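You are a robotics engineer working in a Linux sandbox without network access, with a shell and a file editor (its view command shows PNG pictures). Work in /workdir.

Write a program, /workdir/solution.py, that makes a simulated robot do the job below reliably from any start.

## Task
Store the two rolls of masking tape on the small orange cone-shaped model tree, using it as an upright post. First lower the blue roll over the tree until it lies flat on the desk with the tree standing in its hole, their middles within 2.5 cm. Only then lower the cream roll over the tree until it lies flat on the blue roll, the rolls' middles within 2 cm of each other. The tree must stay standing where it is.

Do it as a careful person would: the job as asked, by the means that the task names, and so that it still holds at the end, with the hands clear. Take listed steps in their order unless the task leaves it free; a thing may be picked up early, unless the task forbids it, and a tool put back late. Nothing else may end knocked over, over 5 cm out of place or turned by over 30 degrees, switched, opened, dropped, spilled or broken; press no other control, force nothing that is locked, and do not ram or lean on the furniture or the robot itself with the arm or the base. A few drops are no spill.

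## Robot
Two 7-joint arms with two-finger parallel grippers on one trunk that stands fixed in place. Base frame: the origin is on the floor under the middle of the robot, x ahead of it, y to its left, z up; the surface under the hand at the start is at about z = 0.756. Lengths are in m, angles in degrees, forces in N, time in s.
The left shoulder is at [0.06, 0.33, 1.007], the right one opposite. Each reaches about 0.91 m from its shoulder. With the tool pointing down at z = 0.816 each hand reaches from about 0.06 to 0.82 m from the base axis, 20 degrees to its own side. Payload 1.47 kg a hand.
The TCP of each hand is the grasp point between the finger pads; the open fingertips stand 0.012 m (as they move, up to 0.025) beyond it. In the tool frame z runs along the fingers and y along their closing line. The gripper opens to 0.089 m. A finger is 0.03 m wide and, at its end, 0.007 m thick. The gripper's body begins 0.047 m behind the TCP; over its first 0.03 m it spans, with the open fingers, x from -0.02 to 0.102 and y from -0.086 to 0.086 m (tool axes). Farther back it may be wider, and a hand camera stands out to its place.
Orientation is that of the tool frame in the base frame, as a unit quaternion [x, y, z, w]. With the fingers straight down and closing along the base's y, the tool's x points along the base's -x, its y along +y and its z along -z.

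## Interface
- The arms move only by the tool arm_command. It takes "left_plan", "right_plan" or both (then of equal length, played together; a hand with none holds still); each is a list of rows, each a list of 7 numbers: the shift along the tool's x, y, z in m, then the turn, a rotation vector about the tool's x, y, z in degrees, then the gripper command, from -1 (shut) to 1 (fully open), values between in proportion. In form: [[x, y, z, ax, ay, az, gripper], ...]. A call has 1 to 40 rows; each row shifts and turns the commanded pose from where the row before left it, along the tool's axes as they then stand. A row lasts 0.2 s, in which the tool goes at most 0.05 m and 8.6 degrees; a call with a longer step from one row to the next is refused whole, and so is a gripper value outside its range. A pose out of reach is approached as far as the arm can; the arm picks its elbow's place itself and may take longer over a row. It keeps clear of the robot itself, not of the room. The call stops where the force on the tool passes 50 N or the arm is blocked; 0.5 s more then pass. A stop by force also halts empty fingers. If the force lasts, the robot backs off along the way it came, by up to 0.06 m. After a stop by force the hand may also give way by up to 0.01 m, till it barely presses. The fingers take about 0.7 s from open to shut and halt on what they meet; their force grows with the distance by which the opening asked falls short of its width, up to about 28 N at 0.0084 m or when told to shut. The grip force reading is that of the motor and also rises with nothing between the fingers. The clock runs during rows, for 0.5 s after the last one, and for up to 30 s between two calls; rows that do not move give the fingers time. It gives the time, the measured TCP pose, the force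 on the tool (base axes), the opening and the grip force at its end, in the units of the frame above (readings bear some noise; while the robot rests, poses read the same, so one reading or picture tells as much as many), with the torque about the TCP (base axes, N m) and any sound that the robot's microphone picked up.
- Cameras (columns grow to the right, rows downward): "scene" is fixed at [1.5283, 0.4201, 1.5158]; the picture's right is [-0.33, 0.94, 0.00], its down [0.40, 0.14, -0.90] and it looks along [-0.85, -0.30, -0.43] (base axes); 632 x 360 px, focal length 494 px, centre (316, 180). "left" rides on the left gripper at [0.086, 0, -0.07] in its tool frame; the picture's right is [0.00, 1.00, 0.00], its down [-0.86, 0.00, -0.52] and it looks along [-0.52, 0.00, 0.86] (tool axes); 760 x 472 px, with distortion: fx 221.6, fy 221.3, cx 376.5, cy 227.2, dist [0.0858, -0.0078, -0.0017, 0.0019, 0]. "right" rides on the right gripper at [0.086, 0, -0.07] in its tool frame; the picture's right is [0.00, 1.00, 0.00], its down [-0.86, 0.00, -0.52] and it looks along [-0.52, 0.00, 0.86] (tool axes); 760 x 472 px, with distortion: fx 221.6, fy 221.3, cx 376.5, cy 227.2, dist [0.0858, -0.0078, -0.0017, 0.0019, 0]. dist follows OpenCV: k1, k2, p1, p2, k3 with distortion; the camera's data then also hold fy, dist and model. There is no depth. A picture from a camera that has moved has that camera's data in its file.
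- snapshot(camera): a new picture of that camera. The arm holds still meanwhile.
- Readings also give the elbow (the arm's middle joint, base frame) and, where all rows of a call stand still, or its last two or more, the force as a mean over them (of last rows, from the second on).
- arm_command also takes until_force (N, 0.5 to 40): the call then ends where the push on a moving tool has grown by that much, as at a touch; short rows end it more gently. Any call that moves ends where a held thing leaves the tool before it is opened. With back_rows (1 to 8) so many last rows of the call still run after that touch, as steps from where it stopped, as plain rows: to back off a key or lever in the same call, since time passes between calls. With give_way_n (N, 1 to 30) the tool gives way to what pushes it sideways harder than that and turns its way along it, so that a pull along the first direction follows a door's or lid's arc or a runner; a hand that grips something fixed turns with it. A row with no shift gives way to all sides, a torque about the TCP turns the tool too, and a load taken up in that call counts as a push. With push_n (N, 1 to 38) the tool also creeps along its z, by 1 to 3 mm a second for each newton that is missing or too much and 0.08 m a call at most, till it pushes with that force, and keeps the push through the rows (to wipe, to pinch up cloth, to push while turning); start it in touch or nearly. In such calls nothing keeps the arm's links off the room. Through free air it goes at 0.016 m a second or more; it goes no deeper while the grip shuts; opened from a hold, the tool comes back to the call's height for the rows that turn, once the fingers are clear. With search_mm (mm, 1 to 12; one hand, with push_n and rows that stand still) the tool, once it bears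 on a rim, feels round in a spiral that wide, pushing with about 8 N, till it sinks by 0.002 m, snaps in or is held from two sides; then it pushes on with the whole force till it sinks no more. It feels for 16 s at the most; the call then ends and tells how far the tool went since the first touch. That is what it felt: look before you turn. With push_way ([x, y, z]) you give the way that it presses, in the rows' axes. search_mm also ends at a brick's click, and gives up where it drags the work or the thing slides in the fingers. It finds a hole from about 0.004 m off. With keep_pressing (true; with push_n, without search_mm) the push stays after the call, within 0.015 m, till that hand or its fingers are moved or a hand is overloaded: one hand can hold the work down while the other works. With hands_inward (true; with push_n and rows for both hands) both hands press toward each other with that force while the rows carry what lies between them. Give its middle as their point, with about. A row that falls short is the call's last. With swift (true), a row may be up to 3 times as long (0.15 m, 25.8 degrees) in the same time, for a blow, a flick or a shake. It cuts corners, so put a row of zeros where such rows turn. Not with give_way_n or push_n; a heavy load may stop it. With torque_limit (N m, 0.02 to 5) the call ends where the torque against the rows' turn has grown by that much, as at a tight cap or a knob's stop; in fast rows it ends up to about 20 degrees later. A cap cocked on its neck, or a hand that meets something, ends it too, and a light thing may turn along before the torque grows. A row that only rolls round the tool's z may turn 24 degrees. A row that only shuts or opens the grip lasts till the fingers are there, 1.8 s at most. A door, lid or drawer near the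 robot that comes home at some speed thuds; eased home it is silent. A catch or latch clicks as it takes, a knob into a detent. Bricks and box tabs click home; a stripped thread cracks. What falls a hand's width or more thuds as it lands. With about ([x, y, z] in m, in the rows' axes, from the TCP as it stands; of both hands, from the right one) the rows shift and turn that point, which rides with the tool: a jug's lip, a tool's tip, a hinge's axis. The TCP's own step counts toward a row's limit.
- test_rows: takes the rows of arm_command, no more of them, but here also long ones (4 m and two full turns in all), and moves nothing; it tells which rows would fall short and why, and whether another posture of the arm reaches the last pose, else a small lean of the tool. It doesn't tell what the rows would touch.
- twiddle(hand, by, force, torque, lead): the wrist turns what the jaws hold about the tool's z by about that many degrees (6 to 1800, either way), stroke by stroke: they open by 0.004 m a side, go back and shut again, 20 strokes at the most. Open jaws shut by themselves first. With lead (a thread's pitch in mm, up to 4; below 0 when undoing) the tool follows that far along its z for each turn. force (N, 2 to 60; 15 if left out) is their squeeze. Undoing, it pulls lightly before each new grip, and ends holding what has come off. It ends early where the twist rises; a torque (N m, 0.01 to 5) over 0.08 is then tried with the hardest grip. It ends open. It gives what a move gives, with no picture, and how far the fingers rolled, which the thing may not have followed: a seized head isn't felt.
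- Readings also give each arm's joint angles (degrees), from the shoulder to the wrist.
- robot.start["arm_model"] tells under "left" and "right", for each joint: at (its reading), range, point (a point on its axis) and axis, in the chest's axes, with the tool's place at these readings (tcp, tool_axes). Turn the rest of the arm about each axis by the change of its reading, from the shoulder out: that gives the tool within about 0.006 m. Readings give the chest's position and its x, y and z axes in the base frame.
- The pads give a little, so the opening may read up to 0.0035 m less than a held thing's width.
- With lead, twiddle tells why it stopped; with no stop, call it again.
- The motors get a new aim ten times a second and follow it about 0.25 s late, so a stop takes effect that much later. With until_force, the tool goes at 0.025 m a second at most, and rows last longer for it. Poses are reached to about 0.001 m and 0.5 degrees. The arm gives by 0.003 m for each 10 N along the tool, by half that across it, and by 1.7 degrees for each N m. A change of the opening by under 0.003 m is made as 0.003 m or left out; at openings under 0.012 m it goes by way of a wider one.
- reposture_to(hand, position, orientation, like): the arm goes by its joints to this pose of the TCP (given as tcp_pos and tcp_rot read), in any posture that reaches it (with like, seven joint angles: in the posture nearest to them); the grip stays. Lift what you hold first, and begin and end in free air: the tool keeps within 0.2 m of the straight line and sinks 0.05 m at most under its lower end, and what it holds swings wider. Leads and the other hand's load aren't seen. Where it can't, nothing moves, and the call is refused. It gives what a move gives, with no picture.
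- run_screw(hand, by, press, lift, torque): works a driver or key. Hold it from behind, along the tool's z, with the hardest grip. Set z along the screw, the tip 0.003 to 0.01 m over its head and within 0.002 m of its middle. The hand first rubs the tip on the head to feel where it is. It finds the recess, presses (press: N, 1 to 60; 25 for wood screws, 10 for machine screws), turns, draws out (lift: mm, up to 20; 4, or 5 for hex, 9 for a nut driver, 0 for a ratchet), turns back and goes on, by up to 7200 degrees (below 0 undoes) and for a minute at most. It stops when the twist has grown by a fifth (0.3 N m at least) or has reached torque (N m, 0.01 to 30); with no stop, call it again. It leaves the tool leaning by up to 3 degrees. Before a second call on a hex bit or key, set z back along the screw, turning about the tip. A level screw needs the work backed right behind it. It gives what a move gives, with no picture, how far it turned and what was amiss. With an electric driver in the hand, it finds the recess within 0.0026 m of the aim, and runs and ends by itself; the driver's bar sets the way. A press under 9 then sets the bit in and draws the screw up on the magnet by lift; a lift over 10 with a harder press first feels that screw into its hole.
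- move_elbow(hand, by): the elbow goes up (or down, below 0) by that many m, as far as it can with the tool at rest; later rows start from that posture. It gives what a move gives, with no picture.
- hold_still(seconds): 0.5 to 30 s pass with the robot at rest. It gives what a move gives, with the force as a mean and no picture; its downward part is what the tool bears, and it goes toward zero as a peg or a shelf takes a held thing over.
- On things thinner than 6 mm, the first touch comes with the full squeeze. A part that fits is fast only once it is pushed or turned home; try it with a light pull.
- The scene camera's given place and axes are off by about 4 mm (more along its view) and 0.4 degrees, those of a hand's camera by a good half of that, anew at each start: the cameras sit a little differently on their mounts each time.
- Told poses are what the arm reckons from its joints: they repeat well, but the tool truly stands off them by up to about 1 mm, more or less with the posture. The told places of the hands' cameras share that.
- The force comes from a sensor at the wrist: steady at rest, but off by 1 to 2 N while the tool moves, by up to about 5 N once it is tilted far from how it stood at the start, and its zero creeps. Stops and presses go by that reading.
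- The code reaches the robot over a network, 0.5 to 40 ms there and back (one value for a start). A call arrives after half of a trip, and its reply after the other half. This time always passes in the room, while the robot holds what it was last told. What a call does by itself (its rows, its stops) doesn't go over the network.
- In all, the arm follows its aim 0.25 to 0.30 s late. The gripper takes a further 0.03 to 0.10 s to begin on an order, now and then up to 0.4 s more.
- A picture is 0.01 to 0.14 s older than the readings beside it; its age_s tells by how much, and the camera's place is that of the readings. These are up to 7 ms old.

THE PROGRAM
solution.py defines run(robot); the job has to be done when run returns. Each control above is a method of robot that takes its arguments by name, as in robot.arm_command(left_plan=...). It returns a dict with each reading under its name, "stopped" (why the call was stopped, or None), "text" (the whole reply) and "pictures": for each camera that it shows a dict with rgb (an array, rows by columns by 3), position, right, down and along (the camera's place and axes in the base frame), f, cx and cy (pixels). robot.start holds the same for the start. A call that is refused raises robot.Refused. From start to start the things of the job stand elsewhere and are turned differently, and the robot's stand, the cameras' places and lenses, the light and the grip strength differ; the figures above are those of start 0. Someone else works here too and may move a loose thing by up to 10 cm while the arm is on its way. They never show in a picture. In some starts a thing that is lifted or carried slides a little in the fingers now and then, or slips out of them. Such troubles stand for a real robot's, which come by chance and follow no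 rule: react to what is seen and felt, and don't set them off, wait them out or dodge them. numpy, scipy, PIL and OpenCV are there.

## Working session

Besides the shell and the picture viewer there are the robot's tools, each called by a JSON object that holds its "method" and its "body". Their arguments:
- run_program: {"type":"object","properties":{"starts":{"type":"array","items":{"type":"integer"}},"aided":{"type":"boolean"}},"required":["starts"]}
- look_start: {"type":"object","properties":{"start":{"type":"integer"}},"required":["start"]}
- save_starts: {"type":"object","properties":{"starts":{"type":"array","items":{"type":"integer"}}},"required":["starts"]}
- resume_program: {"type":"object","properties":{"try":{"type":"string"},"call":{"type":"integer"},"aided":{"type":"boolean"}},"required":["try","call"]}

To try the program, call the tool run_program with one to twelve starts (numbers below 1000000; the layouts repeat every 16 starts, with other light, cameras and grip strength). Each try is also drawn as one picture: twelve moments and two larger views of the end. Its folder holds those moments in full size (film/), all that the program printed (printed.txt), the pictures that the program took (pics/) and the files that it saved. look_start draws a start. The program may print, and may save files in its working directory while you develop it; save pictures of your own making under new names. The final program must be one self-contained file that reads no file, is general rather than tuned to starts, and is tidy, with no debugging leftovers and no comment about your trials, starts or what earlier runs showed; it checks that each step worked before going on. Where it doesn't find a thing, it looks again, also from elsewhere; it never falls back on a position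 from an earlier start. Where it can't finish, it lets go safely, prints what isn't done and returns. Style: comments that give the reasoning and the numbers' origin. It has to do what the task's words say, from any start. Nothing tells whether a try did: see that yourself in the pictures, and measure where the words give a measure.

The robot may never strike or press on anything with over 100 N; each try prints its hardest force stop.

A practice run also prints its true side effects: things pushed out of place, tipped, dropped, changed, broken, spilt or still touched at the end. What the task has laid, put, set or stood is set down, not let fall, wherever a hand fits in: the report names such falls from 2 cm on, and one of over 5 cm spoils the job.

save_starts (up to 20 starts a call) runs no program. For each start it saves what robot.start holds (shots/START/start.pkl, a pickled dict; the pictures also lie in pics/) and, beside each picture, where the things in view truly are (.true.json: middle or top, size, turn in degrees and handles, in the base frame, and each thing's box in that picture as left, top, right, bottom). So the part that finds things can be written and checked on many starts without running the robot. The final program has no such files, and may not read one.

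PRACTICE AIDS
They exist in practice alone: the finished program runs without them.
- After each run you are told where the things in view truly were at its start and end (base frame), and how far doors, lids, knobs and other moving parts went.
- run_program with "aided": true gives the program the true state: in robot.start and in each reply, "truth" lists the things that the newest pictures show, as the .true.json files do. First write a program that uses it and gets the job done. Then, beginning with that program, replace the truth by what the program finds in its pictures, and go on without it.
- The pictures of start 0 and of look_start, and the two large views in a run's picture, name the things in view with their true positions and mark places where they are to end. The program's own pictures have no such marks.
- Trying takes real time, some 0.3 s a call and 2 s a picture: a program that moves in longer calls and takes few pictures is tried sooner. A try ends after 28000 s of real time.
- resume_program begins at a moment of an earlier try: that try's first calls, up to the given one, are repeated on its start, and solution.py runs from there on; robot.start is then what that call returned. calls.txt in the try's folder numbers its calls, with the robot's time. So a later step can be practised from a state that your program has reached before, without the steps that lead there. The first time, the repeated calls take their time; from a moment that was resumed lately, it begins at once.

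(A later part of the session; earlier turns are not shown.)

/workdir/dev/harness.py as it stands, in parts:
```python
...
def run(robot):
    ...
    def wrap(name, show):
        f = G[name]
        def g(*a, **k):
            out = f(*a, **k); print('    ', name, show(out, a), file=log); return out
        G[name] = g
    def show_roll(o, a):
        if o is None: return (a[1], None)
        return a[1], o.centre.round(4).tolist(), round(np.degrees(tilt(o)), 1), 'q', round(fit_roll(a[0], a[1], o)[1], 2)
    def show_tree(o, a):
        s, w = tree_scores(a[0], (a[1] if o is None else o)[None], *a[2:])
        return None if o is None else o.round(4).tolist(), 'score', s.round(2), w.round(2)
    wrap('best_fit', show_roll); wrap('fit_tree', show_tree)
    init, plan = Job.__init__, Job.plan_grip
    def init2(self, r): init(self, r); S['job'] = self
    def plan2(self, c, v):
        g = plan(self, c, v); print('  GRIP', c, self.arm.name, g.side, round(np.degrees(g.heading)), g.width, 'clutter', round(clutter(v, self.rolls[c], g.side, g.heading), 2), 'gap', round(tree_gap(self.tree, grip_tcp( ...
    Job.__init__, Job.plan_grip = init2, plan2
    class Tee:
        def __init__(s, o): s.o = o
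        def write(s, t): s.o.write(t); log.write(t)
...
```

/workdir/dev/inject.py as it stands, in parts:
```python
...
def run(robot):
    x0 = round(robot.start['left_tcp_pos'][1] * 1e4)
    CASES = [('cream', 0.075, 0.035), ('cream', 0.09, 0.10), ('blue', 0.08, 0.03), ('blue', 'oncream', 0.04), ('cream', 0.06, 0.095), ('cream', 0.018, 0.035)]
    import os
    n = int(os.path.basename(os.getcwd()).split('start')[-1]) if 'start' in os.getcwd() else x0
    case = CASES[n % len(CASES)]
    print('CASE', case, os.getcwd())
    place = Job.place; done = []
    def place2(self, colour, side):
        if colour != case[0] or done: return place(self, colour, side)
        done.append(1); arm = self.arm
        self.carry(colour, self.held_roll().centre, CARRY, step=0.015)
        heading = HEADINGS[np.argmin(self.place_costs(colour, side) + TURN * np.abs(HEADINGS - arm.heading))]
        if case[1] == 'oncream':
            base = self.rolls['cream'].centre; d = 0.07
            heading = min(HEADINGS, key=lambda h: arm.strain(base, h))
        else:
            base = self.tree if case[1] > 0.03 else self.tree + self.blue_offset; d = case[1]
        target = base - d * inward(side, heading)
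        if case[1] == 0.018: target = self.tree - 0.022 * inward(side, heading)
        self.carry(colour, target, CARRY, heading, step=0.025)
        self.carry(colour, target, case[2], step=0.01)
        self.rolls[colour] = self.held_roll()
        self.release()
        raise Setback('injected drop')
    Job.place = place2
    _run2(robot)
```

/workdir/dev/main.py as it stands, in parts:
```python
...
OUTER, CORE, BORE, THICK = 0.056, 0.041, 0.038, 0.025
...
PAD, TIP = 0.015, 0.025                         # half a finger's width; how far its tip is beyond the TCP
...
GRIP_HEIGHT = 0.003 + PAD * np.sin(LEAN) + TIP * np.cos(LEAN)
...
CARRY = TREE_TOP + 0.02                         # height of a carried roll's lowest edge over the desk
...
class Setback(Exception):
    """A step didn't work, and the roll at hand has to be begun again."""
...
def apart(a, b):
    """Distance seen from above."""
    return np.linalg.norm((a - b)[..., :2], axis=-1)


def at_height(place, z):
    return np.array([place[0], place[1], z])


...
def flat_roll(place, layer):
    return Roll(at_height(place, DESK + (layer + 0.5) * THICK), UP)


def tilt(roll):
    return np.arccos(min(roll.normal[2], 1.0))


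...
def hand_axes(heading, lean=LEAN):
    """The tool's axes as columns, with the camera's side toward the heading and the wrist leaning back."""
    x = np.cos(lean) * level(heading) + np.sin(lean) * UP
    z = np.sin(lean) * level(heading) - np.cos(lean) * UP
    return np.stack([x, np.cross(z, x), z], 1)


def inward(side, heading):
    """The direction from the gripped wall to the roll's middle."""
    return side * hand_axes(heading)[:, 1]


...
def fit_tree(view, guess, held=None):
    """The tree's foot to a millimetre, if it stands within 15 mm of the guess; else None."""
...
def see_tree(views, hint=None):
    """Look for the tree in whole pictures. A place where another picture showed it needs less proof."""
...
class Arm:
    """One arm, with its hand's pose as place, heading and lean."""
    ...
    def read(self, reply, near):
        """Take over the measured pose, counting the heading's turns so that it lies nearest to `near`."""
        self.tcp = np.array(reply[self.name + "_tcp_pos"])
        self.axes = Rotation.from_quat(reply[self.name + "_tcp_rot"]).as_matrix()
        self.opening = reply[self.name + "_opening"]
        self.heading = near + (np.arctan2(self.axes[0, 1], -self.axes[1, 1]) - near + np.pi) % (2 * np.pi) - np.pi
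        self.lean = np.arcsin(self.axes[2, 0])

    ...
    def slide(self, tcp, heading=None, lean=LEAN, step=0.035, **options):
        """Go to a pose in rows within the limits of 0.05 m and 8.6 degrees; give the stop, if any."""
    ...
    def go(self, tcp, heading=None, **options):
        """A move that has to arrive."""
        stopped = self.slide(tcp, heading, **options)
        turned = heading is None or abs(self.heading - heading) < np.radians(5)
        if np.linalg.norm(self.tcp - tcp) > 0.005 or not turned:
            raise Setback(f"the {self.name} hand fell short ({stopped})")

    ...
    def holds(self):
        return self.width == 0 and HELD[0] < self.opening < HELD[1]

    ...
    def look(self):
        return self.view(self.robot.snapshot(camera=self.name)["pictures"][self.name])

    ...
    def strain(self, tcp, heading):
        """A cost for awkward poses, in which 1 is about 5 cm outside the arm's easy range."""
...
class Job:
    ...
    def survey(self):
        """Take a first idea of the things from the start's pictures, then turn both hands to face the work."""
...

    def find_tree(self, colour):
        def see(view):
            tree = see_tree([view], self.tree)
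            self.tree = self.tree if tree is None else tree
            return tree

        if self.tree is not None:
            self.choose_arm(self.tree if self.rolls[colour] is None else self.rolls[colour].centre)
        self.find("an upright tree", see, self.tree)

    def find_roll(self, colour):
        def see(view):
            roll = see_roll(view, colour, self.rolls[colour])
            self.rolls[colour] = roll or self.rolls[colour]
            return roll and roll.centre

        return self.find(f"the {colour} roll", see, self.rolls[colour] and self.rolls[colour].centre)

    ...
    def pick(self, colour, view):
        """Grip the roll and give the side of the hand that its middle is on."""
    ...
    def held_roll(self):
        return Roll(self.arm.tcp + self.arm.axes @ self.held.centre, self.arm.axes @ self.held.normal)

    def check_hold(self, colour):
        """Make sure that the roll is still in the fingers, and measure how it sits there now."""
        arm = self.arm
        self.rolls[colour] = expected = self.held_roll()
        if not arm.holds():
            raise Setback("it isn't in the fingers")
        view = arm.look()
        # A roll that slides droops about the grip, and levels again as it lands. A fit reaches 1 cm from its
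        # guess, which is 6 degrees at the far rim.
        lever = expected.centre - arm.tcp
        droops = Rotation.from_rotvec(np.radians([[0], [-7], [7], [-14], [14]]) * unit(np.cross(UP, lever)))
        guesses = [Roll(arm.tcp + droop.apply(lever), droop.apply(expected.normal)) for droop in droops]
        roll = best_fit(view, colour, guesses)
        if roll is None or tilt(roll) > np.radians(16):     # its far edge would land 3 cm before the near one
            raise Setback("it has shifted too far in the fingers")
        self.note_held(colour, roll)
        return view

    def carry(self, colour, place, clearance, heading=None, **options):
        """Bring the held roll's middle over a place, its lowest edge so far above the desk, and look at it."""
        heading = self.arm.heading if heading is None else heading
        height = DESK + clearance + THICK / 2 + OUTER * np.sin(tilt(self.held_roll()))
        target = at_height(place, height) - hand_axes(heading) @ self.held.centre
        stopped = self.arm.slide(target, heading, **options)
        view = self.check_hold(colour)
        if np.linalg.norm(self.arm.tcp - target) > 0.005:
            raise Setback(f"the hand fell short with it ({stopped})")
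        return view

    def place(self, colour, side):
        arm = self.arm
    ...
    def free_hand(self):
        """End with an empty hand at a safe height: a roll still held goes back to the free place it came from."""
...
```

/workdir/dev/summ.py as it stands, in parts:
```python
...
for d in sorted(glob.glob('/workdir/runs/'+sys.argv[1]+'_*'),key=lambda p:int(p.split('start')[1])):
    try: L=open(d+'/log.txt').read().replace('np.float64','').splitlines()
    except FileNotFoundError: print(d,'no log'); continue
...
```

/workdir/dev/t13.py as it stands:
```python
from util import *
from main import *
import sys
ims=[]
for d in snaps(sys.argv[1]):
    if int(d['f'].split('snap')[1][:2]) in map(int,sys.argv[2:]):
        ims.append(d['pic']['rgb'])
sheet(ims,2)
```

```bash
cd /workdir/dev && for s in 24 27; do sed 's/np.float64//g; s/array//g' ../runs/011_start$s/log.txt | grep -A44 'injected drop' | grep -vE 'go<|free_hand|fit_tree' | cut -c1-140; echo; done
```

```text
cream roll: injected drop
  snap 37 look_at [([0.384, 0.111, 0.768], 0), ([0.366, 0.047, 0.786], 19)] [0.385, 0.122, 0.796] 0
  snap 38 look_at [([0.384, 0.111, 0.768], 0), ([0.366, 0.047, 0.786], 19)] [0.385, 0.122, 0.796] 0
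     best_fit ('cream', [0.37, 0.0468, 0.79], (20.2), 'q', (0.99))
  GRIP cream left -1 -15 0.046 clutter 0.0 gap 0.039
  snap 39 approach [([0.384, 0.111, 0.768], 0), ([0.366, 0.047, 0.786], 19)] [0.385, 0.122, 0.796] 0
     best_fit ('cream', [0.3704, 0.0442, 0.7896], (19.9), 'q', (0.99))
t=134.8 l approach<pick n14 [0.3535, 0.0017, 0.8374] -15 o 0.0462 F [0.3, -0.2, 0.0] q [-35, -18, 90, 150, 6, 11, 38] 
  snap 40 approach [([0.384, 0.111, 0.768], 0), ([0.366, 0.047, 0.786], 19)] [0.385, 0.122, 0.796] 0
     best_fit ('cream', [0.3699, 0.045, 0.7886], (19.7), 'q', (1.0))
t=137.5 l approach<pick n10 [0.3538, 0.0029, 0.7926] -15 o 0.0462 F [0.2, -0.4, 0.0] q [-60, -19, 117, 151, 7, 2, 38] 
  snap 41 approach [([0.384, 0.111, 0.768], 0), ([0.366, 0.047, 0.786], 19)] [0.385, 0.122, 0.796] 0
     best_fit ('cream', [0.369, 0.0444, 0.7878], (20.3), 'q', (0.93))
t=139.0 l pick<store n1 [0.3537, 0.0025, 0.7933] -15 o 0.0241 F [0.1, -0.6, 2.3] q [-60, -20, 116, 151, 7, 2, 38] 
  snap 42 check_hold [([0.384, 0.111, 0.768], 0), ([0.369, 0.046, 0.786], 19)] [0.385, 0.122, 0.796] 0
     best_fit ('cream', [0.3722, 0.0428, 0.7879], (20.6), 'q', (0.95))
cream roll: it has shifted too far in the fingers
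  snap 43 look_at [([0.384, 0.112, 0.768], 0), ([0.37, 0.046, 0.786], 19)] [0.385, 0.122, 0.796] 0
  snap 44 look_at [([0.384, 0.112, 0.768], 0), ([0.37, 0.046, 0.786], 19)] [0.385, 0.122, 0.796] 0
     best_fit ('cream', [0.3741, 0.046, 0.7886], (19.7), 'q', (1.0))
  GRIP cream left -1 -15 0.046 clutter 0.0 gap 0.037
  snap 45 approach [([0.384, 0.112, 0.768], 0), ([0.37, 0.046, 0.786], 19)] [0.385, 0.122, 0.796] 0
     best_fit ('cream', [0.3744, 0.0427, 0.7894], (19.7), 'q', (1.0))
t=154.9 l approach<pick n14 [0.3575, 0.0006, 0.8379] -15 o 0.0455 F [0.0, -0.3, -0.1] q [-36, -17, 91, 150, 5, 11, 39] 
  snap 46 approach [([0.384, 0.112, 0.768], 0), ([0.37, 0.046, 0.786], 19)] [0.385, 0.122, 0.796] 0
     best_fit ('cream', [0.3734, 0.0423, 0.7881], (19.6), 'q', (1.0))
t=157.6 l approach<pick n10 [0.3565, -0.0, 0.7906] -15 o 0.0455 F [0.2, 0.0, 0.0] q [-62, -20, 119, 150, 7, 3, 39] 
  snap 47 approach [([0.384, 0.112, 0.768], 0), ([0.37, 0.046, 0.786], 19)] [0.385, 0.122, 0.796] 0
     best_fit ('cream', [0.3729, 0.0432, 0.7874], (20.3), 'q', (0.93))

blue roll: injected drop
  snap 9 look_at [([0.481, -0.123, 0.786], 19), ([0.487, -0.192, 0.768], 0)] [0.315, -0.336, 0.796] 0
  snap 10 look_at [([0.481, -0.123, 0.786], 19), ([0.487, -0.192, 0.768], 0)] [0.315, -0.336, 0.796] 0
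     best_fit ('blue', [0.4826, -0.1236, 0.7874], (19.0), 'q', (1.0))
  GRIP blue right 1 0 0.046 clutter 0.02 gap 0.203
  snap 11 approach [([0.481, -0.123, 0.786], 19), ([0.487, -0.192, 0.768], 0)] [0.315, -0.336, 0.796] 0
     best_fit ('blue', [0.4846, -0.1232, 0.7865], (19.3), 'q', (0.99))
t=59.5 r approach<pick n15 [0.4793, -0.0772, 0.8345] 0 o 0.0464 F [-0.3, -0.7, -0.2] q [-76, -21, 113, 140, 18, 13, 26] 
  snap 12 approach [([0.481, -0.123, 0.786], 19), ([0.487, -0.192, 0.768], 0)] [0.315, -0.336, 0.796] 0
     best_fit ('blue', [0.484, -0.123, 0.7858], (19.4), 'q', (0.99))
t=62.2 r approach<pick n10 [0.479, -0.0773, 0.7899] 0 o 0.0464 F [-0.2, -0.5, 0.0] q [-91, -25, 130, 140, 24, 6, 22] 
  snap 13 approach [([0.481, -0.123, 0.786], 19), ([0.487, -0.192, 0.768], 0)] [0.315, -0.336, 0.796] 0
     best_fit ('blue', [0.4837, -0.1234, 0.785], (19.1), 'q', (0.97))
t=63.4 r pick<store n1 [0.4786, -0.0768, 0.7904] 0 o 0.0248 F [-1.1, 0.0, 2.8] q [-90, -26, 129, 140, 24, 6, 22] 
  snap 14 check_hold [([0.481, -0.121, 0.786], 18), ([0.487, -0.192, 0.768], 0)] [0.315, -0.336, 0.796] 0
     best_fit ('blue', [0.4838, -0.122, 0.7848], (18.8), 'q', (1.0))
blue roll: it has shifted too far in the fingers
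  snap 15 look_at [([0.482, -0.122, 0.786], 19), ([0.487, -0.193, 0.768], 0)] [0.315, -0.336, 0.796] 0
  snap 16 look_at [([0.482, -0.122, 0.786], 19), ([0.487, -0.193, 0.768], 0)] [0.315, -0.336, 0.796] 0
     best_fit ('blue', [0.4835, -0.1227, 0.7877], (18.8), 'q', (0.99))
  GRIP blue right 1 0 0.046 clutter 0.02 gap 0.204
  snap 17 approach [([0.482, -0.122, 0.786], 19), ([0.487, -0.193, 0.768], 0)] [0.315, -0.336, 0.796] 0
     best_fit ('blue', [0.4858, -0.1224, 0.7869], (19.2), 'q', (1.0))
t=81.2 r approach<pick n15 [0.4818, -0.0777, 0.8344] 0 o 0.0456 F [-0.3, -0.4, -0.6] q [-76, -21, 114, 140, 16, 13, 27] 
  snap 18 approach [([0.482, -0.122, 0.786], 19), ([0.487, -0.193, 0.768], 0)] [0.315, -0.336, 0.796] 0
     best_fit ('blue', [0.4852, -0.1222, 0.7856], (18.9), 'q', (0.99))
t=83.7 r approach<pick n9 [0.4799, -0.0764, 0.7894] 0 o 0.0456 F [-0.1, -0.1, -0.4] q [-91, -25, 130, 140, 22, 5, 24] 
  snap 19 approach [([0.482, -0.122, 0.786], 19), ([0.487, -0.193, 0.768], 0)] [0.315, -0.336, 0.796] 0
     best_fit ('blue', [0.4846, -0.1224, 0.785], (18.7), 'q', (0.99))
```

```bash
cd /workdir/dev && sed 's/np.float64//g; s/array//g' ../runs/011_start22/log.txt | grep -A400 'injected drop' | grep -E -B1 'fit_tree' | cut -c1-140 | grep -v '^--' | (head -6; tail -8)
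```

```text
  snap 23 look_at [([0.464, 0.204, 0.768], 0), ([0.451, 0.128, 0.785], 18)] [0.47, 0.201, 0.778] 77
     fit_tree ([0.455, 0.2047, 0.756], 'score', ([0.6]), ([1.]))
     best_fit ('cream', [0.4516, 0.1286, 0.7838], (17.6), 'q', (1.0))
     fit_tree ([0.4433, 0.2115, 0.756], 'score', ([0.86]), ([1.]))
  snap 29 look_at [([0.465, 0.206, 0.768], 0), ([0.454, 0.126, 0.784], 17)] [0.47, 0.202, 0.778] 77
     fit_tree ([0.449, 0.2074, 0.756], 'score', ([0.6]), ([1.]))
```

```bash
cd /workdir/dev && sed 's/np.float64//g; s/array//g' ../runs/011_start22/log.txt | grep -A400 'injected drop' | grep -E 'fit_tree' | cut -c1-100 | tail -12; ls ../runs/011_start22 | tail -3; python3 t13.py 011_start22 23 24 67 68; 
```

```text
     fit_tree ([0.4598, 0.2018, 0.756], 'score', ([0.88]), ([1.]))
     fit_tree ([0.4586, 0.2023, 0.756], 'score', ([0.67]), ([1.]))
     fit_tree ([0.4602, 0.2014, 0.756], 'score', ([0.89]), ([1.]))
     fit_tree ([0.4612, 0.2031, 0.756], 'score', ([0.74]), ([1.]))
     fit_tree ([0.465, 0.2042, 0.756], 'score', ([1.]), ([0.67]))
     fit_tree ([0.4676, 0.2005, 0.756], 'score', ([0.95]), ([0.71]))
     fit_tree ([0.4484, 0.216, 0.756], 'score', ([0.87]), ([1.]))
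     fit_tree ([0.4519, 0.213, 0.756], 'score', ([0.56]), ([1.]))
     fit_tree ([0.4554, 0.2209, 0.756], 'score', ([0.99]), ([0.41]))
     fit_tree ([0.4674, 0.2135, 0.756], 'score', ([1.]), ([0.49]))
     fit_tree ([0.4545, 0.2255, 0.756], 'score', ([0.86]), ([1.]))
     fit_tree ([0.4545, 0.224, 0.756], 'score', ([0.79]), ([1.]))
snap81_look_at.pkl
snap82_look_at.pkl
solution.py
```

View /tmp/a.png

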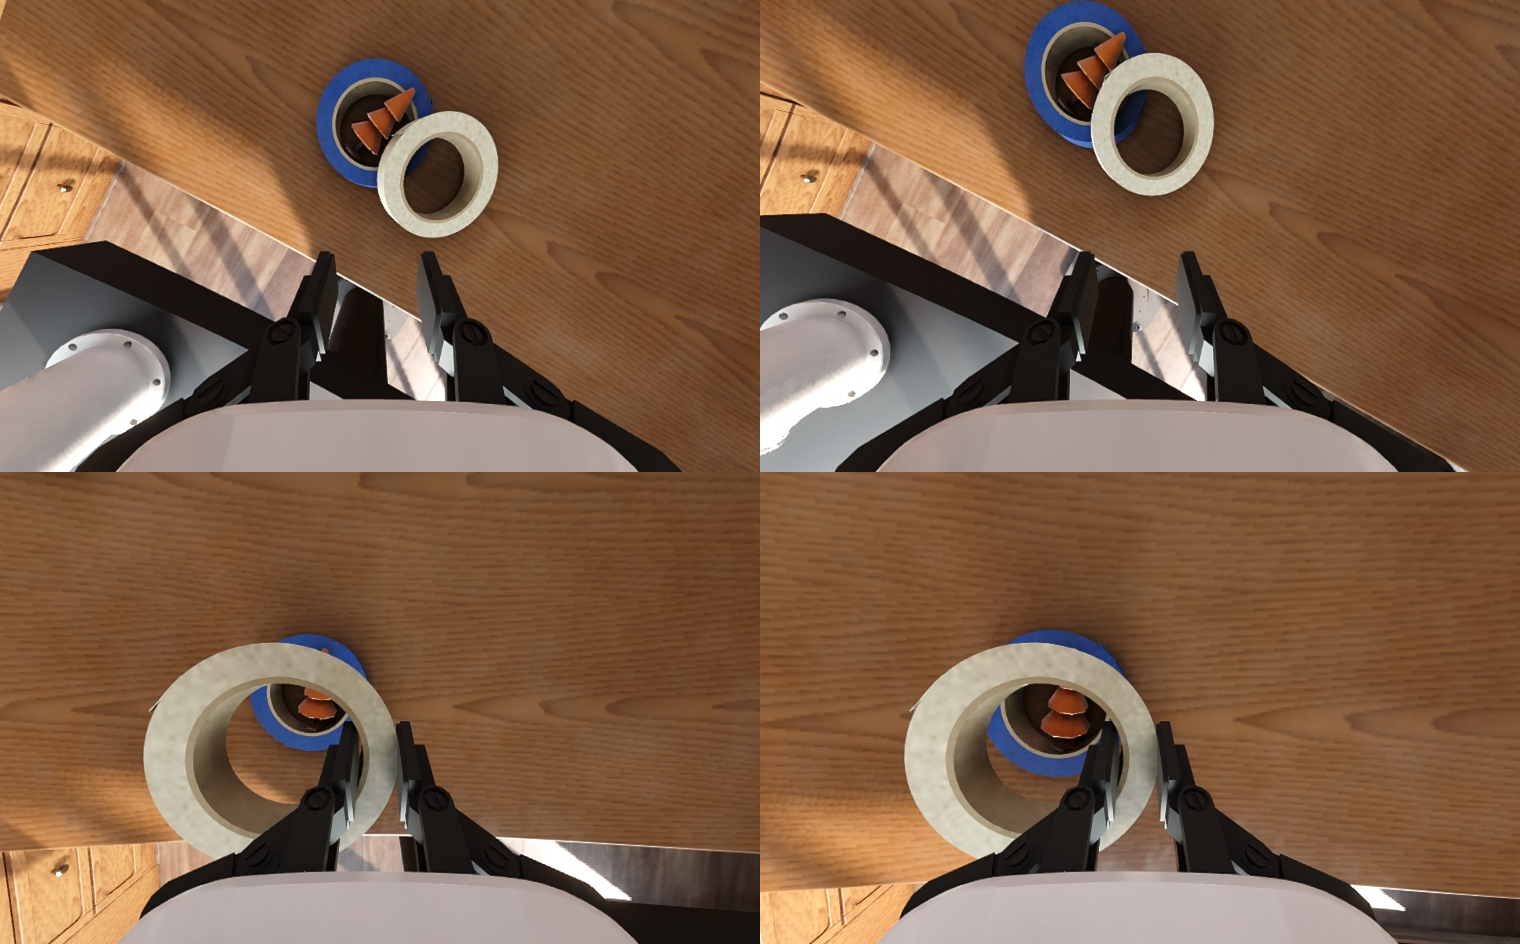

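```bash
cd /workdir/dev && python3 - <<'E'
s=open('main.py').read()
def rep(a,b):
    global s
    assert s.count(a)==1,(s.count(a),a); s=s.replace(a,b)
rep('''    def find_tree(self, colour):
        def see(view):
            tree = see_tree([view], self.tree)
            self.tree = self.tree if tree is None else tree
            return tree
''','''    def stands(self, tree):
        """From one place a fallen tree can pass for an upright one; 8 cm aside, their tips show 3 cm apart."""
        arm = self.arm
        # The hand doesn't turn, so the camera's error stays the same and both pictures must agree closely.
        arm.go(min((arm.tcp + 0.08 * inward(side, arm.heading) for side in (1, -1)),
                   key=lambda tcp: arm.strain(tcp, arm.heading) + 20 * apart(tcp, tree)))
        again = fit_tree(arm.look(), tree)
        return again is not None and apart(again, tree) < 0.005

    def find_tree(self, colour):
        def see(view):
            tree = see_tree([view], self.tree)
            if tree is None or not self.stands(tree):
                return None
            self.tree = tree
            return tree
''')
rep('''        if roll is None or tilt(roll) > np.radians(16):     # its far edge would land 3 cm before the near one
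            raise Setback("it has shifted too far in the fingers")
''','''        if roll is None:
            raise Setback("it doesn't show in the fingers")
''')
rep('''            raise Setback(f"the hand fell short with it ({stopped})")
''','''            raise Setback(f"the hand fell short with it ({stopped})")
        if tilt(self.held_roll()) > np.radians(16):     # its near edge would fall 3 cm when the far one has landed
            raise Setback("it has slid too far in the fingers")
''')
open('main.py','w').write(s)
s=open('inject.py').read()
s=s.replace("case = CASES[n % len(CASES)]","case = {24: CASES[0], 19: CASES[1], 27: CASES[3], 22: CASES[4], 20: ('blue', 0.05, 0.09), 17: ('cream', 0.05, 0.09)}[n]")
open('inject.py','w').write(s)
s=open('harness.py').read()
s=s.replace("wrap('best_fit', show_roll)","wrap('see_tree', lambda o, a: None if o is None else o.round(4).tolist()); wrap('best_fit', show_roll)")
open('harness.py','w').write(s)
E
cat main.py harness.py inject.py > ../solution.py
cat > slips.py <<'E'
import glob,re,sys
import numpy as np
for d in sorted(glob.glob('/workdir/runs/*/log.txt')):
    L=[l for l in open(d).read().splitlines() if l.startswith('t=') and '<' in l.split()[2]]
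    t0=None
    for l in L:
        t=float(l.split()[0][2:]); p=np.array(eval(re.search(r'\[.*?\]',l).group(0)))
        if 'pick<store' in l: t0=t; k=0; dist=0; last=p; continue
        if t0 is None: continue
        k+=1; dist+=np.linalg.norm(p-last); last=p
        if 'left the tool' in l: print(d.split('/')[3],l.split()[2],'move',k,'dt',round(t-t0,1),'path',round(dist,2),'z',p[2]); t0=None
E
python3 slips.py
```

```text
009_start18 carry<place move 1 dt 1.6 path 0.07 z 0.8623
009_start18 carry<place move 1 dt 1.9 path 0.1 z 0.8844
009_start18 carry<place move 2 dt 3.9 path 0.24 z 0.8885
009_start24 carry<place move 1 dt 1.6 path 0.08 z 0.8674
009_start24 carry<place move 1 dt 1.5 path 0.07 z 0.8541
010_start16 carry<place move 1 dt 2.5 path 0.11 z 0.8943
010_start23 carry<place move 2 dt 4.1 path 0.18 z 0.8876
010_start31 carry<place move 1 dt 2.2 path 0.1 z 0.8863
010_start31 carry<place move 2 dt 4.0 path 0.21 z 0.8866
010_start31 free_hand<store move 9 dt 23.5 path 0.82 z 0.8606
010_start31 carry<place move 1 dt 1.7 path 0.07 z 0.8583
011_start19 carry<place2 move 1 dt 1.7 path 0.05 z 0.8426
011_start19 carry<place move 2 dt 4.8 path 0.27 z 0.8866
011_start19 carry<place move 1 dt 1.9 path 0.07 z 0.8602
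011_start24 carry<place move 1 dt 1.9 path 0.07 z 0.8562
011_start24 carry<place move 2 dt 4.8 path 0.25 z 0.886
```

{"method": "run_program", "body": {"starts": [24,19,27,22,20,17], "aided": true}}

```text
start 24: the program ran to its end; ended at 217 s after 170 calls; force stops 0; side effects: none; picture: runs/012_start24/film.png
truly, at the start (base frame, m): masking tape middle [0.39, 0.418, 0.768], turned -57.0 degrees; desk window side top [0.33, -0.01, 0.756], turned 90.0 degrees; masking tape middle [0.334, -0.096, 0.768], turned -97.0 degrees; model tree middle [0.385, 0.121, 0.796], turned 90.0 degrees; desk lamp arm middle [0.546, -0.134, 1.292], turned to 0.1 degrees (shut -15.0, open 35.0); model lorry middle [0.6, 0.382, 0.776], turned 90.0 degrees; calculator plus key middle [0.652, 0.062, 0.771], slid to -0.0 (shut 0.0, open 0.002); calculator equals key middle [0.652, 0.084, 0.771], slid to -0.0 (shut 0.0, open 0.002); calculator point key middle [0.652, 0.106, 0.771], slid to -0.0 (shut 0.0, open 0.002); calculator minus key middle [0.674, 0.062, 0.771], slid to -0.0 (shut 0.0, open 0.002); calculator three key middle [0.674, 0.084, 0.771], slid to -0.0 (shut 0.0, open 0.002); calculator zero key middle [0.652, 0.128, 0.771], slid to -0.0 (shut 0.0, open 0.002); calculator two key middle [0.674, 0.106, 0.771], slid to -0.0 (shut 0.0, open 0.002); calculator times key middle [0.696, 0.062, 0.771], slid to -0.0 (shut 0.0, open 0.002); calculator one key middle [0.674, 0.128, 0.771], slid to -0.0 (shut 0.0, open 0.002); calculator six key middle [0.696, 0.084, 0.771], slid to -0.0 (shut 0.0, open 0.002)
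truly, at the end (base frame, m): masking tape middle [0.382, 0.128, 0.768], turned 7.0 degrees; desk window side top [0.33, -0.01, 0.756], turned 90.0 degrees; masking tape middle [0.38, 0.125, 0.793], turned -88.0 degrees; model tree middle [0.385, 0.121, 0.796], turned 90.0 degrees; computer power button middle [0.542, -0.574, 0.891], slid to -0.0 (shut 0.0, open 0.002); desk lamp middle [0.555, -0.45, 1.041], turned 90.0 degrees; desk lamp switch middle [0.592, -0.42, 0.783], turned to -0.0 degrees (shut 0.0, open 40.0); model lorry middle [0.6, 0.382, 0.776], turned 90.0 degrees; computer middle [0.613, -0.8, 0.983], turned 121.0 degrees; mug middle [0.72, -0.25, 0.803], turned -70.0 degrees
truly, parts that move: desk lamp arm turns from -15 (shut) to 35 (open) degrees: 0.1 at the start, 0.1 to 0.1 on the way, 0.1 at the end; calculator plus key slides from 0 (shut) to 2 (open) mm: -0 at the start, -0 to -0 on the way, -0 at the end; calculator equals key slides from 0 (shut) to 2 (open) mm: -0 at the start, -0 to -0 on the way, -0 at the end; calculator point key slides from 0 (shut) to 2 (open) mm: -0 at the start, -0 to -0 on the way, -0 at the end; calculator minus key slides from 0 (shut) to 2 (open) mm: -0 at the start, -0 to -0 on the way, -0 at the end; calculator three key slides from 0 (shut) to 2 (open) mm: -0 at the start, -0 to -0 on the way, -0 at the end; calculator zero key slides from 0 (shut) to 2 (open) mm: -0 at the start, -0 to -0 on the way, -0 at the end; calculator two key slides from 0 (shut) to 2 (open) mm: -0 at the start, -0 to -0 on the way, -0 at the end
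CASE ('cream', 0.075, 0.035) /workdir/runs/012_start24
blue roll: it isn't in the fingers
blue roll: it isn't in the fingers
blue roll: it isn't in the fingers
blue roll: it isn't in the fingers
The blue roll lies flat round the tree, its middle 8 mm from the tree's.
cream roll: it isn't in the fingers
The cream roll lies flat round the tree, its middle 2 mm from the blue roll's.
Both rolls are stored on the tree.

start 19: the program ran to its end; ended at 240 s after 178 calls; force stops 0; side effects: none; picture: runs/012_start19/film.png
truly, at the start (base frame, m): masking tape middle [0.463, 0.249, 0.768], turned -99.0 degrees; desk window side top [0.43, -0.01, 0.756], turned 90.0 degrees; masking tape middle [0.557, -0.212, 0.768], turned -152.0 degrees; model tree middle [0.41, 0.06, 0.796], turned 90.0 degrees; desk lamp arm middle [0.646, -0.134, 1.292], turned to 0.1 degrees (shut -15.0, open 35.0)
truly, at the end (base frame, m): masking tape middle [0.4, 0.058, 0.768], turned -98.0 degrees; desk window side top [0.43, -0.01, 0.756], turned 90.0 degrees; masking tape middle [0.399, 0.059, 0.793], turned -168.0 degrees; model tree middle [0.41, 0.06, 0.796], turned 90.0 degrees; desk lamp middle [0.655, -0.45, 1.041], turned 90.0 degrees; desk lamp switch middle [0.692, -0.42, 0.783], turned to -0.0 degrees (shut 0.0, open 40.0); model lorry middle [0.7, 0.441, 0.776], turned 90.0 degrees
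truly, parts that move: desk lamp arm turns from -15 (shut) to 35 (open) degrees: 0.1 at the start, 0.1 to 0.1 on the way, 0.1 at the end; calculator zero key slides from 0 (shut) to 2 (open) mm: -0 at the start, -0 to -0 on the way, -0 at the end; calculator point key slides from 0 (shut) to 2 (open) mm: -0 at the start, -0 to -0 on the way, -0 at the end; calculator equals key slides from 0 (shut) to 2 (open) mm: -0 at the start, -0 to -0 on the way, -0 at the end; calculator plus key slides from 0 (shut) to 2 (open) mm: -0 at the start, -0 to -0 on the way, -0 at the end; desk lamp switch turns from 0 (shut) to 40 (open) degrees: -0 at the start, -0 to -0 on the way, -0 at the end; calculator one key slides from 0 (shut) to 2 (open) mm: -0 at the start, -0 to -0 on the way, -0 at the end; calculator two key slides from 0 (shut) to 2 (open) mm: -0 at the start, -0 to -0 on the way, -0 at the end
CASE ('cream', 0.09, 0.1) /workdir/runs/012_start19
blue roll: it isn't in the fingers
The blue roll lies flat round the tree, its middle 12 mm from the tree's.
cream roll: it isn't in the fingers
cream roll: it doesn't show in the fingers
cream roll: it isn't in the fingers
cream roll: it isn't in the fingers
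The cream roll lies flat round the tree, its middle 1 mm from the blue roll's.
Both rolls are stored on the tree.

start 27: the program ran to its end; ended at 153 s after 109 calls; force stops 0; side effects: none; picture: runs/012_start27/film.png
truly, at the start (base frame, m): masking tape middle [0.366, -0.037, 0.768], turned 177.0 degrees; desk window side top [0.38, -0.06, 0.756], turned 90.0 degrees; masking tape middle [0.487, -0.192, 0.768], turned 33.0 degrees; model tree middle [0.315, -0.336, 0.796], turned 90.0 degrees; desk lamp middle [0.605, -0.5, 1.041], turned 90.0 degrees; desk lamp arm middle [0.596, -0.184, 1.292], turned to 0.1 degrees (shut -15.0, open 35.0); desk lamp switch middle [0.642, -0.47, 0.783], turned to -0.0 degrees (shut 0.0, open 40.0); calculator plus key middle [0.702, 0.012, 0.771], slid to -0.0 (shut 0.0, open 0.002); calculator equals key middle [0.702, 0.034, 0.771], slid to -0.0 (shut 0.0, open 0.002); calculator point key middle [0.702, 0.056, 0.771], slid to -0.0 (shut 0.0, open 0.002); calculator zero key middle [0.702, 0.078, 0.771], slid to -0.0 (shut 0.0, open 0.002); calculator minus key middle [0.724, 0.012, 0.771], slid to -0.0 (shut 0.0, open 0.002); calculator three key middle [0.724, 0.034, 0.771], slid to -0.0 (shut 0.0, open 0.002); model lorry middle [0.65, 0.175, 0.776], turned 90.0 degrees; calculator two key middle [0.724, 0.056, 0.771], slid to -0.0 (shut 0.0, open 0.002); calculator one key middle [0.724, 0.078, 0.771], slid to -0.0 (shut 0.0, open 0.002)
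truly, at the end (base frame, m): masking tape middle [0.32, -0.33, 0.768], turned 108.0 degrees; desk window side top [0.38, -0.06, 0.756], turned 90.0 degrees; masking tape middle [0.32, -0.329, 0.793], turned 135.0 degrees; model tree middle [0.315, -0.336, 0.796], turned 90.0 degrees; desk lamp middle [0.605, -0.5, 1.041], turned 90.0 degrees; desk lamp switch middle [0.642, -0.47, 0.783], turned to -0.0 degrees (shut 0.0, open 40.0); model lorry middle [0.65, 0.175, 0.776], turned 90.0 degrees
truly, parts that move: desk lamp arm turns from -15 (shut) to 35 (open) degrees: 0.1 at the start, 0.1 to 0.1 on the way, 0.1 at the end; desk lamp switch turns from 0 (shut) to 40 (open) degrees: -0 at the start, -0 to -0 on the way, -0 at the end; calculator plus key slides from 0 (shut) to 2 (open) mm: -0 at the start, -0 to -0 on the way, -0 at the end; calculator equals key slides from 0 (shut) to 2 (open) mm: -0 at the start, -0 to -0 on the way, -0 at the end; calculator point key slides from 0 (shut) to 2 (open) mm: -0 at the start, -0 to -0 on the way, -0 at the end; calculator zero key slides from 0 (shut) to 2 (open) mm: -0 at the start, -0 to -0 on the way, -0 at the end; calculator minus key slides from 0 (shut) to 2 (open) mm: -0 at the start, -0 to -0 on the way, -0 at the end; calculator three key slides from 0 (shut) to 2 (open) mm: -0 at the start, -0 to -0 on the way, -0 at the end
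CASE ('blue', 'oncream', 0.04) /workdir/runs/012_start27
blue roll: injected drop
blue roll: it has moved
The blue roll lies flat round the tree, its middle 9 mm from the tree's.
The cream roll lies flat round the tree, its middle 1 mm from the blue roll's.
Both rolls are stored on the tree.

start 22: the program ran to its end; ended at 144 s after 122 calls; force stops 0; side effects: village tipped; village was pushed out of place; picture: runs/012_start22/film.png
truly, at the start (base frame, m): masking tape middle [0.436, 0.385, 0.768], turned 50.0 degrees; desk window side top [0.43, -0.01, 0.756], turned 90.0 degrees; masking tape middle [0.409, 0.031, 0.768], turned 167.0 degrees; model tree middle [0.474, 0.208, 0.796], turned 90.0 degrees; desk lamp arm middle [0.646, -0.134, 1.292], turned to 0.1 degrees (shut -15.0, open 35.0); calculator plus key middle [0.752, 0.062, 0.771], slid to -0.0 (shut 0.0, open 0.002); calculator equals key middle [0.752, 0.084, 0.771], slid to -0.0 (shut 0.0, open 0.002); calculator point key middle [0.752, 0.106, 0.771], slid to -0.0 (shut 0.0, open 0.002); calculator zero key middle [0.752, 0.128, 0.771], slid to -0.0 (shut 0.0, open 0.002); model lorry middle [0.7, 0.431, 0.776], turned 90.0 degrees; calculator minus key middle [0.774, 0.062, 0.771], slid to -0.0 (shut 0.0, open 0.002); calculator three key middle [0.774, 0.084, 0.771], slid to -0.0 (shut 0.0, open 0.002); calculator two key middle [0.774, 0.106, 0.771], slid to -0.0 (shut 0.0, open 0.002); calculator one key middle [0.774, 0.128, 0.771], slid to -0.0 (shut 0.0, open 0.002); calculator times key middle [0.796, 0.062, 0.771], slid to -0.0 (shut 0.0, open 0.002); calculator six key middle [0.796, 0.084, 0.771], slid to -0.0 (shut 0.0, open 0.002)
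truly, at the end (base frame, m): masking tape middle [0.464, 0.207, 0.768], turned 51.0 degrees; desk window side top [0.43, -0.01, 0.756], turned 90.0 degrees; masking tape middle [0.433, 0.201, 0.793], turned 178.0 degrees; model tree middle [0.431, 0.215, 0.794], turned 26.0 degrees; computer power button middle [0.642, -0.574, 0.891], slid to -0.0 (shut 0.0, open 0.002); desk lamp middle [0.655, -0.45, 1.041], turned 90.0 degrees; desk lamp switch middle [0.692, -0.42, 0.783], turned to -0.0 degrees (shut 0.0, open 40.0); model lorry middle [0.7, 0.431, 0.776], turned 90.0 degrees
truly, parts that move: desk lamp arm turns from -15 (shut) to 35 (open) degrees: 0.1 at the start, 0.1 to 0.1 on the way, 0.1 at the end; calculator plus key slides from 0 (shut) to 2 (open) mm: -0 at the start, -0 to -0 on the way, -0 at the end; calculator equals key slides from 0 (shut) to 2 (open) mm: -0 at the start, -0 to -0 on the way, -0 at the end; calculator point key slides from 0 (shut) to 2 (open) mm: -0 at the start, -0 to -0 on the way, -0 at the end; calculator zero key slides from 0 (shut) to 2 (open) mm: -0 at the start, -0 to -0 on the way, -0 at the end; calculator minus key slides from 0 (shut) to 2 (open) mm: -0 at the start, -0 to -0 on the way, -0 at the end; calculator three key slides from 0 (shut) to 2 (open) mm: -0 at the start, -0 to -0 on the way, -0 at the end; calculator two key slides from 0 (shut) to 2 (open) mm: -0 at the start, -0 to -0 on the way, -0 at the end
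CASE ('cream', 0.06, 0.095) /workdir/runs/012_start22
The blue roll lies flat round the tree, its middle 11 mm from the tree's.
cream roll: injected drop
The cream roll lies flat round the tree, its middle 9 mm from the blue roll's.
Both rolls are stored on the tree.

start 20: the program ran to its end; ended at 79 s after 51 calls; force stops 0; side effects: village tipped; village was pushed out of place; parcel tape was dropped, not set down; picture: runs/012_start20/film.png
truly, at the start (base frame, m): masking tape middle [0.429, 0.373, 0.768], turned -84.0 degrees; desk window side top [0.38, -0.06, 0.756], turned 90.0 degrees; masking tape middle [0.419, -0.124, 0.768], turned 13.0 degrees; model tree middle [0.464, 0.015, 0.796], turned 90.0 degrees; calculator plus key middle [0.702, 0.012, 0.771], slid to -0.0 (shut 0.0, open 0.002); calculator equals key middle [0.702, 0.034, 0.771], slid to -0.0 (shut 0.0, open 0.002); calculator minus key middle [0.724, 0.012, 0.771], slid to -0.0 (shut 0.0, open 0.002); calculator point key middle [0.702, 0.056, 0.771], slid to -0.0 (shut 0.0, open 0.002); calculator three key middle [0.724, 0.034, 0.771], slid to -0.0 (shut 0.0, open 0.002); calculator zero key middle [0.702, 0.078, 0.771], slid to -0.0 (shut 0.0, open 0.002); calculator times key middle [0.746, 0.012, 0.771], slid to -0.0 (shut 0.0, open 0.002); calculator two key middle [0.724, 0.056, 0.771], slid to -0.0 (shut 0.0, open 0.002); index card middle [0.765, -0.11, 0.757], turned 94.0 degrees; calculator six key middle [0.746, 0.034, 0.771], slid to -0.0 (shut 0.0, open 0.002); calculator one key middle [0.724, 0.078, 0.771], slid to -0.0 (shut 0.0, open 0.002); mug middle [0.77, -0.3, 0.803], turned -70.0 degrees
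truly, at the end (base frame, m): masking tape middle [0.471, 0.015, 0.768], turned -70.0 degrees; desk window side top [0.38, -0.06, 0.756], turned 90.0 degrees; masking tape middle [0.419, -0.124, 0.768], turned 13.0 degrees; model tree middle [0.604, -0.113, 0.769], turned -9.0 degrees; desk lamp middle [0.605, -0.5, 1.041], turned 90.0 degrees; desk lamp switch middle [0.642, -0.47, 0.783], turned to -0.0 degrees (shut 0.0, open 40.0)
truly, parts that move: calculator plus key slides from 0 (shut) to 2 (open) mm: -0 at the start, -0 to -0 on the way, -0 at the end; calculator equals key slides from 0 (shut) to 2 (open) mm: -0 at the start, -0 to -0 on the way, -0 at the end; calculator minus key slides from 0 (shut) to 2 (open) mm: -0 at the start, -0 to -0 on the way, -0 at the end; calculator point key slides from 0 (shut) to 2 (open) mm: -0 at the start, -0 to -0 on the way, -0 at the end; calculator three key slides from 0 (shut) to 2 (open) mm: -0 at the start, -0 to -0 on the way, -0 at the end; calculator zero key slides from 0 (shut) to 2 (open) mm: -0 at the start, -0 to -0 on the way, -0 at the end; calculator times key slides from 0 (shut) to 2 (open) mm: -0 at the start, -0 to -0 on the way, -0 at the end; calculator two key slides from 0 (shut) to 2 (open) mm: -0 at the start, -0 to -0 on the way, -0 at the end
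CASE ('blue', 0.05, 0.09) /workdir/runs/012_start20
blue roll: injected drop
Can't go on: an upright tree is nowhere to be seen.
Not done: storing the blue and the cream roll.

start 17: the program ran to its end; ended at 357 s after 291 calls; force stops 0; side effects: village tipped; village was pushed out of place; picture: runs/012_start17/film.png
truly, at the start (base frame, m): masking tape middle [0.316, 0.182, 0.768], turned -46.0 degrees; desk window side top [0.38, -0.01, 0.756], turned 90.0 degrees; masking tape middle [0.413, -0.142, 0.768], turned 138.0 degrees; model tree middle [0.459, 0.107, 0.796], turned 90.0 degrees; desk lamp arm middle [0.596, -0.134, 1.292], turned to 0.1 degrees (shut -15.0, open 35.0); mug middle [0.77, -0.25, 0.803], turned -70.0 degrees; desk lamp middle [0.605, -0.45, 1.041], turned 90.0 degrees; desk lamp switch middle [0.642, -0.42, 0.783], turned to -0.0 degrees (shut 0.0, open 40.0); calculator plus key middle [0.702, 0.062, 0.771], slid to -0.0 (shut 0.0, open 0.002); index card middle [0.765, -0.06, 0.757], turned 94.0 degrees; calculator equals key middle [0.702, 0.084, 0.771], slid to -0.0 (shut 0.0, open 0.002); calculator minus key middle [0.724, 0.062, 0.771], slid to -0.0 (shut 0.0, open 0.002); calculator zero key middle [0.702, 0.128, 0.771], slid to -0.0 (shut 0.0, open 0.002)
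truly, at the end (base frame, m): masking tape middle [0.455, 0.104, 0.768], turned -48.0 degrees; desk window side top [0.38, -0.01, 0.756], turned 90.0 degrees; masking tape middle [0.448, 0.12, 0.793], turned 37.0 degrees; model tree middle [0.452, 0.114, 0.778], turned 117.0 degrees; desk lamp middle [0.605, -0.45, 1.041], turned 90.0 degrees; desk lamp switch middle [0.642, -0.42, 0.783], turned to -0.0 degrees (shut 0.0, open 40.0); model lorry middle [0.65, 0.479, 0.776], turned 90.0 degrees
truly, parts that move: desk lamp arm turns from -15 (shut) to 35 (open) degrees: 0.1 at the start, 0.1 to 0.1 on the way, 0.1 at the end; desk lamp switch turns from 0 (shut) to 40 (open) degrees: -0 at the start, -0 to -0 on the way, -0 at the end; calculator plus key slides from 0 (shut) to 2 (open) mm: -0 at the start, -0 to -0 on the way, -0 at the end; calculator equals key slides from 0 (shut) to 2 (open) mm: -0 at the start, -0 to -0 on the way, -0 at the end; calculator minus key slides from 0 (shut) to 2 (open) mm: -0 at the start, -0 to -0 on the way, -0 at the end; calculator zero key slides from 0 (shut) to 2 (open) mm: -0 at the start, -0 to -0 on the way, -0 at the end; calculator point key slides from 0 (shut) to 2 (open) mm: -0 at the start, -0 to -0 on the way, -0 at the end; calculator one key slides from 0 (shut) to 2 (open) mm: -0 at the start, -0 to -0 on the way, -0 at the end
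CASE ('cream', 0.05, 0.09) /workdir/runs/012_start17
blue roll: it has moved
The blue roll lies flat round the tree, its middle 11 mm from the tree's.
cream roll: injected drop
cream roll: it doesn't come to rest where it should
cream roll: it doesn't come to rest where it should
cream roll: it doesn't come to rest where it should
Can't go on: an upright tree is nowhere to be seen.
Not done: storing the cream roll.
```

```bash
cd /workdir/dev && cat > exp_grip.py <<'E'


# ======== practice experiment: how well grips of different lean hold
def run(robot):
    global LEAN, GRIP_HEIGHT, GRIP_AHEAD
    job = Job(robot); job.survey()
    job.find_tree('blue'); res = {}
    home = job.rolls['blue'].centre if job.rolls['blue'] else None
    for k in range(30):
        deg = (24, 12, 0)[k % 3]
        LEAN = np.radians(deg); GRIP_HEIGHT = 0.003 + PAD * np.sin(LEAN) + TIP * np.cos(LEAN)
        GRIP_AHEAD = (THICK - 0.003) / 2 * np.tan(LEAN) - TIP * np.sin(LEAN)
        hand_axes.__defaults__ = (LEAN,); Arm.slide.__defaults__ = (None, LEAN, 0.035)
        try:
            view = job.find_roll('blue'); job.pick('blue', view)
        except Setback as e:
            print('pick', e); job.free_hand(); continue
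        home = job.rolls['blue'].centre if home is None else home
        try:
            job.carry('blue', job.held_roll().centre, CARRY, step=0.015)
            job.carry('blue', home + (0.0, 0.08, 0), CARRY, step=0.025)
            job.carry('blue', home, CARRY, step=0.025)
            out = str(round(np.degrees(tilt(job.held_roll()))))
        except Setback as e:
            out = 'OUT' if not job.arm.holds() else 'far'
        job.origin = at_height(job.arm.tcp, job.origin[0][2]), job.arm.heading
        job.free_hand(); job.rolls['blue'] = flat_roll(job.rolls['blue'].centre, 0)
        res.setdefault(deg, []).append(out)
    for deg in res: print(deg, ' '.join(res[deg]))
E
cat main.py exp_grip.py > ../solution.py; sed 's/np.float64//g; s/array//g' ../runs/012_start19/log.txt | grep -B8 "doesn't show" | cut -c1-150;  sed 's/np.float64//g; s/array//g' ../runs/012_start22/log.txt | grep -A400 "injected drop" | grep -E 'tree|snap' | cut -c1-120 | head -40
```

```text
  snap 38 approach [([0.4, 0.058, 0.768], 0), ([0.489, -0.161, 0.768], 0)] [0.41, 0.06, 0.796] 0
     best_fit ('cream', [0.488, -0.1624, 0.77], (0.4), 'q', (0.98))
t=128.4 r pick<store n1 [0.4519, -0.1901, 0.7884] -45 o 0.0207 F [0.5, -0.1, 0.0] q [-75, -30, 108, 147, 13, 19, 69] 
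  snap 39 check_hold [([0.4, 0.058, 0.768], 0), ([0.487, -0.162, 0.768], 0)] [0.41, 0.06, 0.796] 0
     best_fit ('cream', [0.4852, -0.164, 0.7698], (0.9), 'q', (0.99))
t=130.9 r carry<place n7 [0.4518, -0.1907, 0.8876] -45 o 0.0221 F [-0.5, -0.1, -1.2] q [-48, -30, 76, 143, 10, 38, 65] 
  snap 40 check_hold [([0.4, 0.058, 0.768], 0), ([0.49, -0.173, 0.847], 25)] [0.41, 0.06, 0.796] 0
     best_fit ('cream', None)
cream roll: it doesn't show in the fingers
  snap 26 look_at [([0.464, 0.205, 0.768], 0), ([0.454, 0.132, 0.785], 18)] [0.431, 0.213, 0.794] 39
     fit_tree ([0.4438, 0.2109, 0.756], 'score', ([0.89]), ([1.]))
     see_tree [0.4438, 0.2109, 0.756]
  snap 27 stands [([0.464, 0.205, 0.768], 0), ([0.454, 0.132, 0.785], 18)] [0.431, 0.213, 0.794] 39
     fit_tree (None, 'score', ([0.47]), ([1.]))
  snap 28 look_at [([0.464, 0.205, 0.768], 0), ([0.454, 0.132, 0.785], 18)] [0.431, 0.213, 0.794] 39
     see_tree None
  snap 29 look_at [([0.464, 0.205, 0.768], 0), ([0.454, 0.132, 0.785], 18)] [0.431, 0.213, 0.794] 39
     fit_tree ([0.4429, 0.2105, 0.756], 'score', ([0.87]), ([1.]))
     see_tree [0.4429, 0.2105, 0.756]
  snap 30 stands [([0.464, 0.205, 0.768], 0), ([0.454, 0.132, 0.785], 18)] [0.431, 0.213, 0.794] 39
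     fit_tree ([0.4392, 0.2101, 0.756], 'score', ([0.93]), ([1.]))
  snap 31 look_at [([0.464, 0.205, 0.768], 0), ([0.454, 0.132, 0.785], 18)] [0.431, 0.213, 0.794] 39
     fit_tree ([0.4421, 0.2097, 0.756], 'score', ([0.82]), ([1.]))
     see_tree [0.4421, 0.2097, 0.756]
  snap 32 stands [([0.464, 0.205, 0.768], 0), ([0.454, 0.132, 0.785], 18)] [0.431, 0.213, 0.794] 39
     fit_tree (None, 'score', ([0.46]), ([1.]))
  snap 33 look_at [([0.464, 0.205, 0.768], 0), ([0.454, 0.132, 0.785], 18)] [0.431, 0.213, 0.794] 39
     fit_tree ([0.4426, 0.2114, 0.756], 'score', ([0.8]), ([1.]))
     see_tree [0.4426, 0.2114, 0.756]
  snap 34 stands [([0.464, 0.205, 0.768], 0), ([0.454, 0.132, 0.785], 18)] [0.431, 0.213, 0.794] 39
     fit_tree ([0.4432, 0.2113, 0.756], 'score', ([0.9]), ([1.]))
  snap 35 look_at [([0.464, 0.205, 0.768], 0), ([0.454, 0.132, 0.785], 18)] [0.431, 0.213, 0.794] 39
     fit_tree ([0.4443, 0.2121, 0.756], 'score', ([0.76]), ([1.]))
  snap 36 approach [([0.464, 0.205, 0.768], 0), ([0.454, 0.132, 0.785], 18)] [0.431, 0.213, 0.794] 39
  snap 37 approach [([0.464, 0.205, 0.768], 0), ([0.454, 0.132, 0.785], 18)] [0.431, 0.213, 0.794] 39
  snap 38 approach [([0.464, 0.205, 0.768], 0), ([0.454, 0.132, 0.785], 18)] [0.431, 0.213, 0.794] 39
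  snap 39 check_hold [([0.464, 0.205, 0.768], 0), ([0.453, 0.131, 0.785], 18)] [0.431, 0.213, 0.794] 39
  snap 40 check_hold [([0.464, 0.207, 0.768], 0), ([0.456, 0.133, 0.877], 6)] [0.431, 0.216, 0.794] 40
  snap 41 check_hold [([0.464, 0.207, 0.768], 0), ([0.456, 0.133, 0.877], 7)] [0.431, 0.216, 0.794] 40
  snap 42 check_hold [([0.464, 0.207, 0.768], 0), ([0.432, 0.206, 0.877], 6)] [0.431, 0.216, 0.794] 40
     fit_tree ([0.4387, 0.2093, 0.756], 'score', ([0.83]), ([0.62]))
t=116.0 l centre_on_tree<place n1 [0.4222, 0.1586, 0.8909] 0 o 0.0217 F [0.0, -0.1, -1.1] q [-8, -23, 40, 158, 5, 20, 27
  snap 43 check_hold [([0.464, 0.207, 0.768], 0), ([0.428, 0.204, 0.833], 7)] [0.431, 0.216, 0.794] 40
     fit_tree ([0.4442, 0.206, 0.756], 'score', ([0.84]), ([0.71]))
t=119.7 l centre_on_tree<place n2 [0.4273, 0.1558, 0.847] 0 o 0.0217 F [-0.1, 0.0, -0.8] q [-22, -14, 52, 158, -5, 10, 3
  snap 44 check_hold [([0.464, 0.207, 0.768], 0), ([0.434, 0.201, 0.799], 6)] [0.431, 0.215, 0.794] 40
  snap 45 look_at [([0.464, 0.207, 0.768], 0), ([0.433, 0.201, 0.793], 0)] [0.431, 0.215, 0.794] 40
     fit_tree ([0.4423, 0.212, 0.756], 'score', ([0.83]), ([1.]))
     see_tree [0.4423, 0.212, 0.756]
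```

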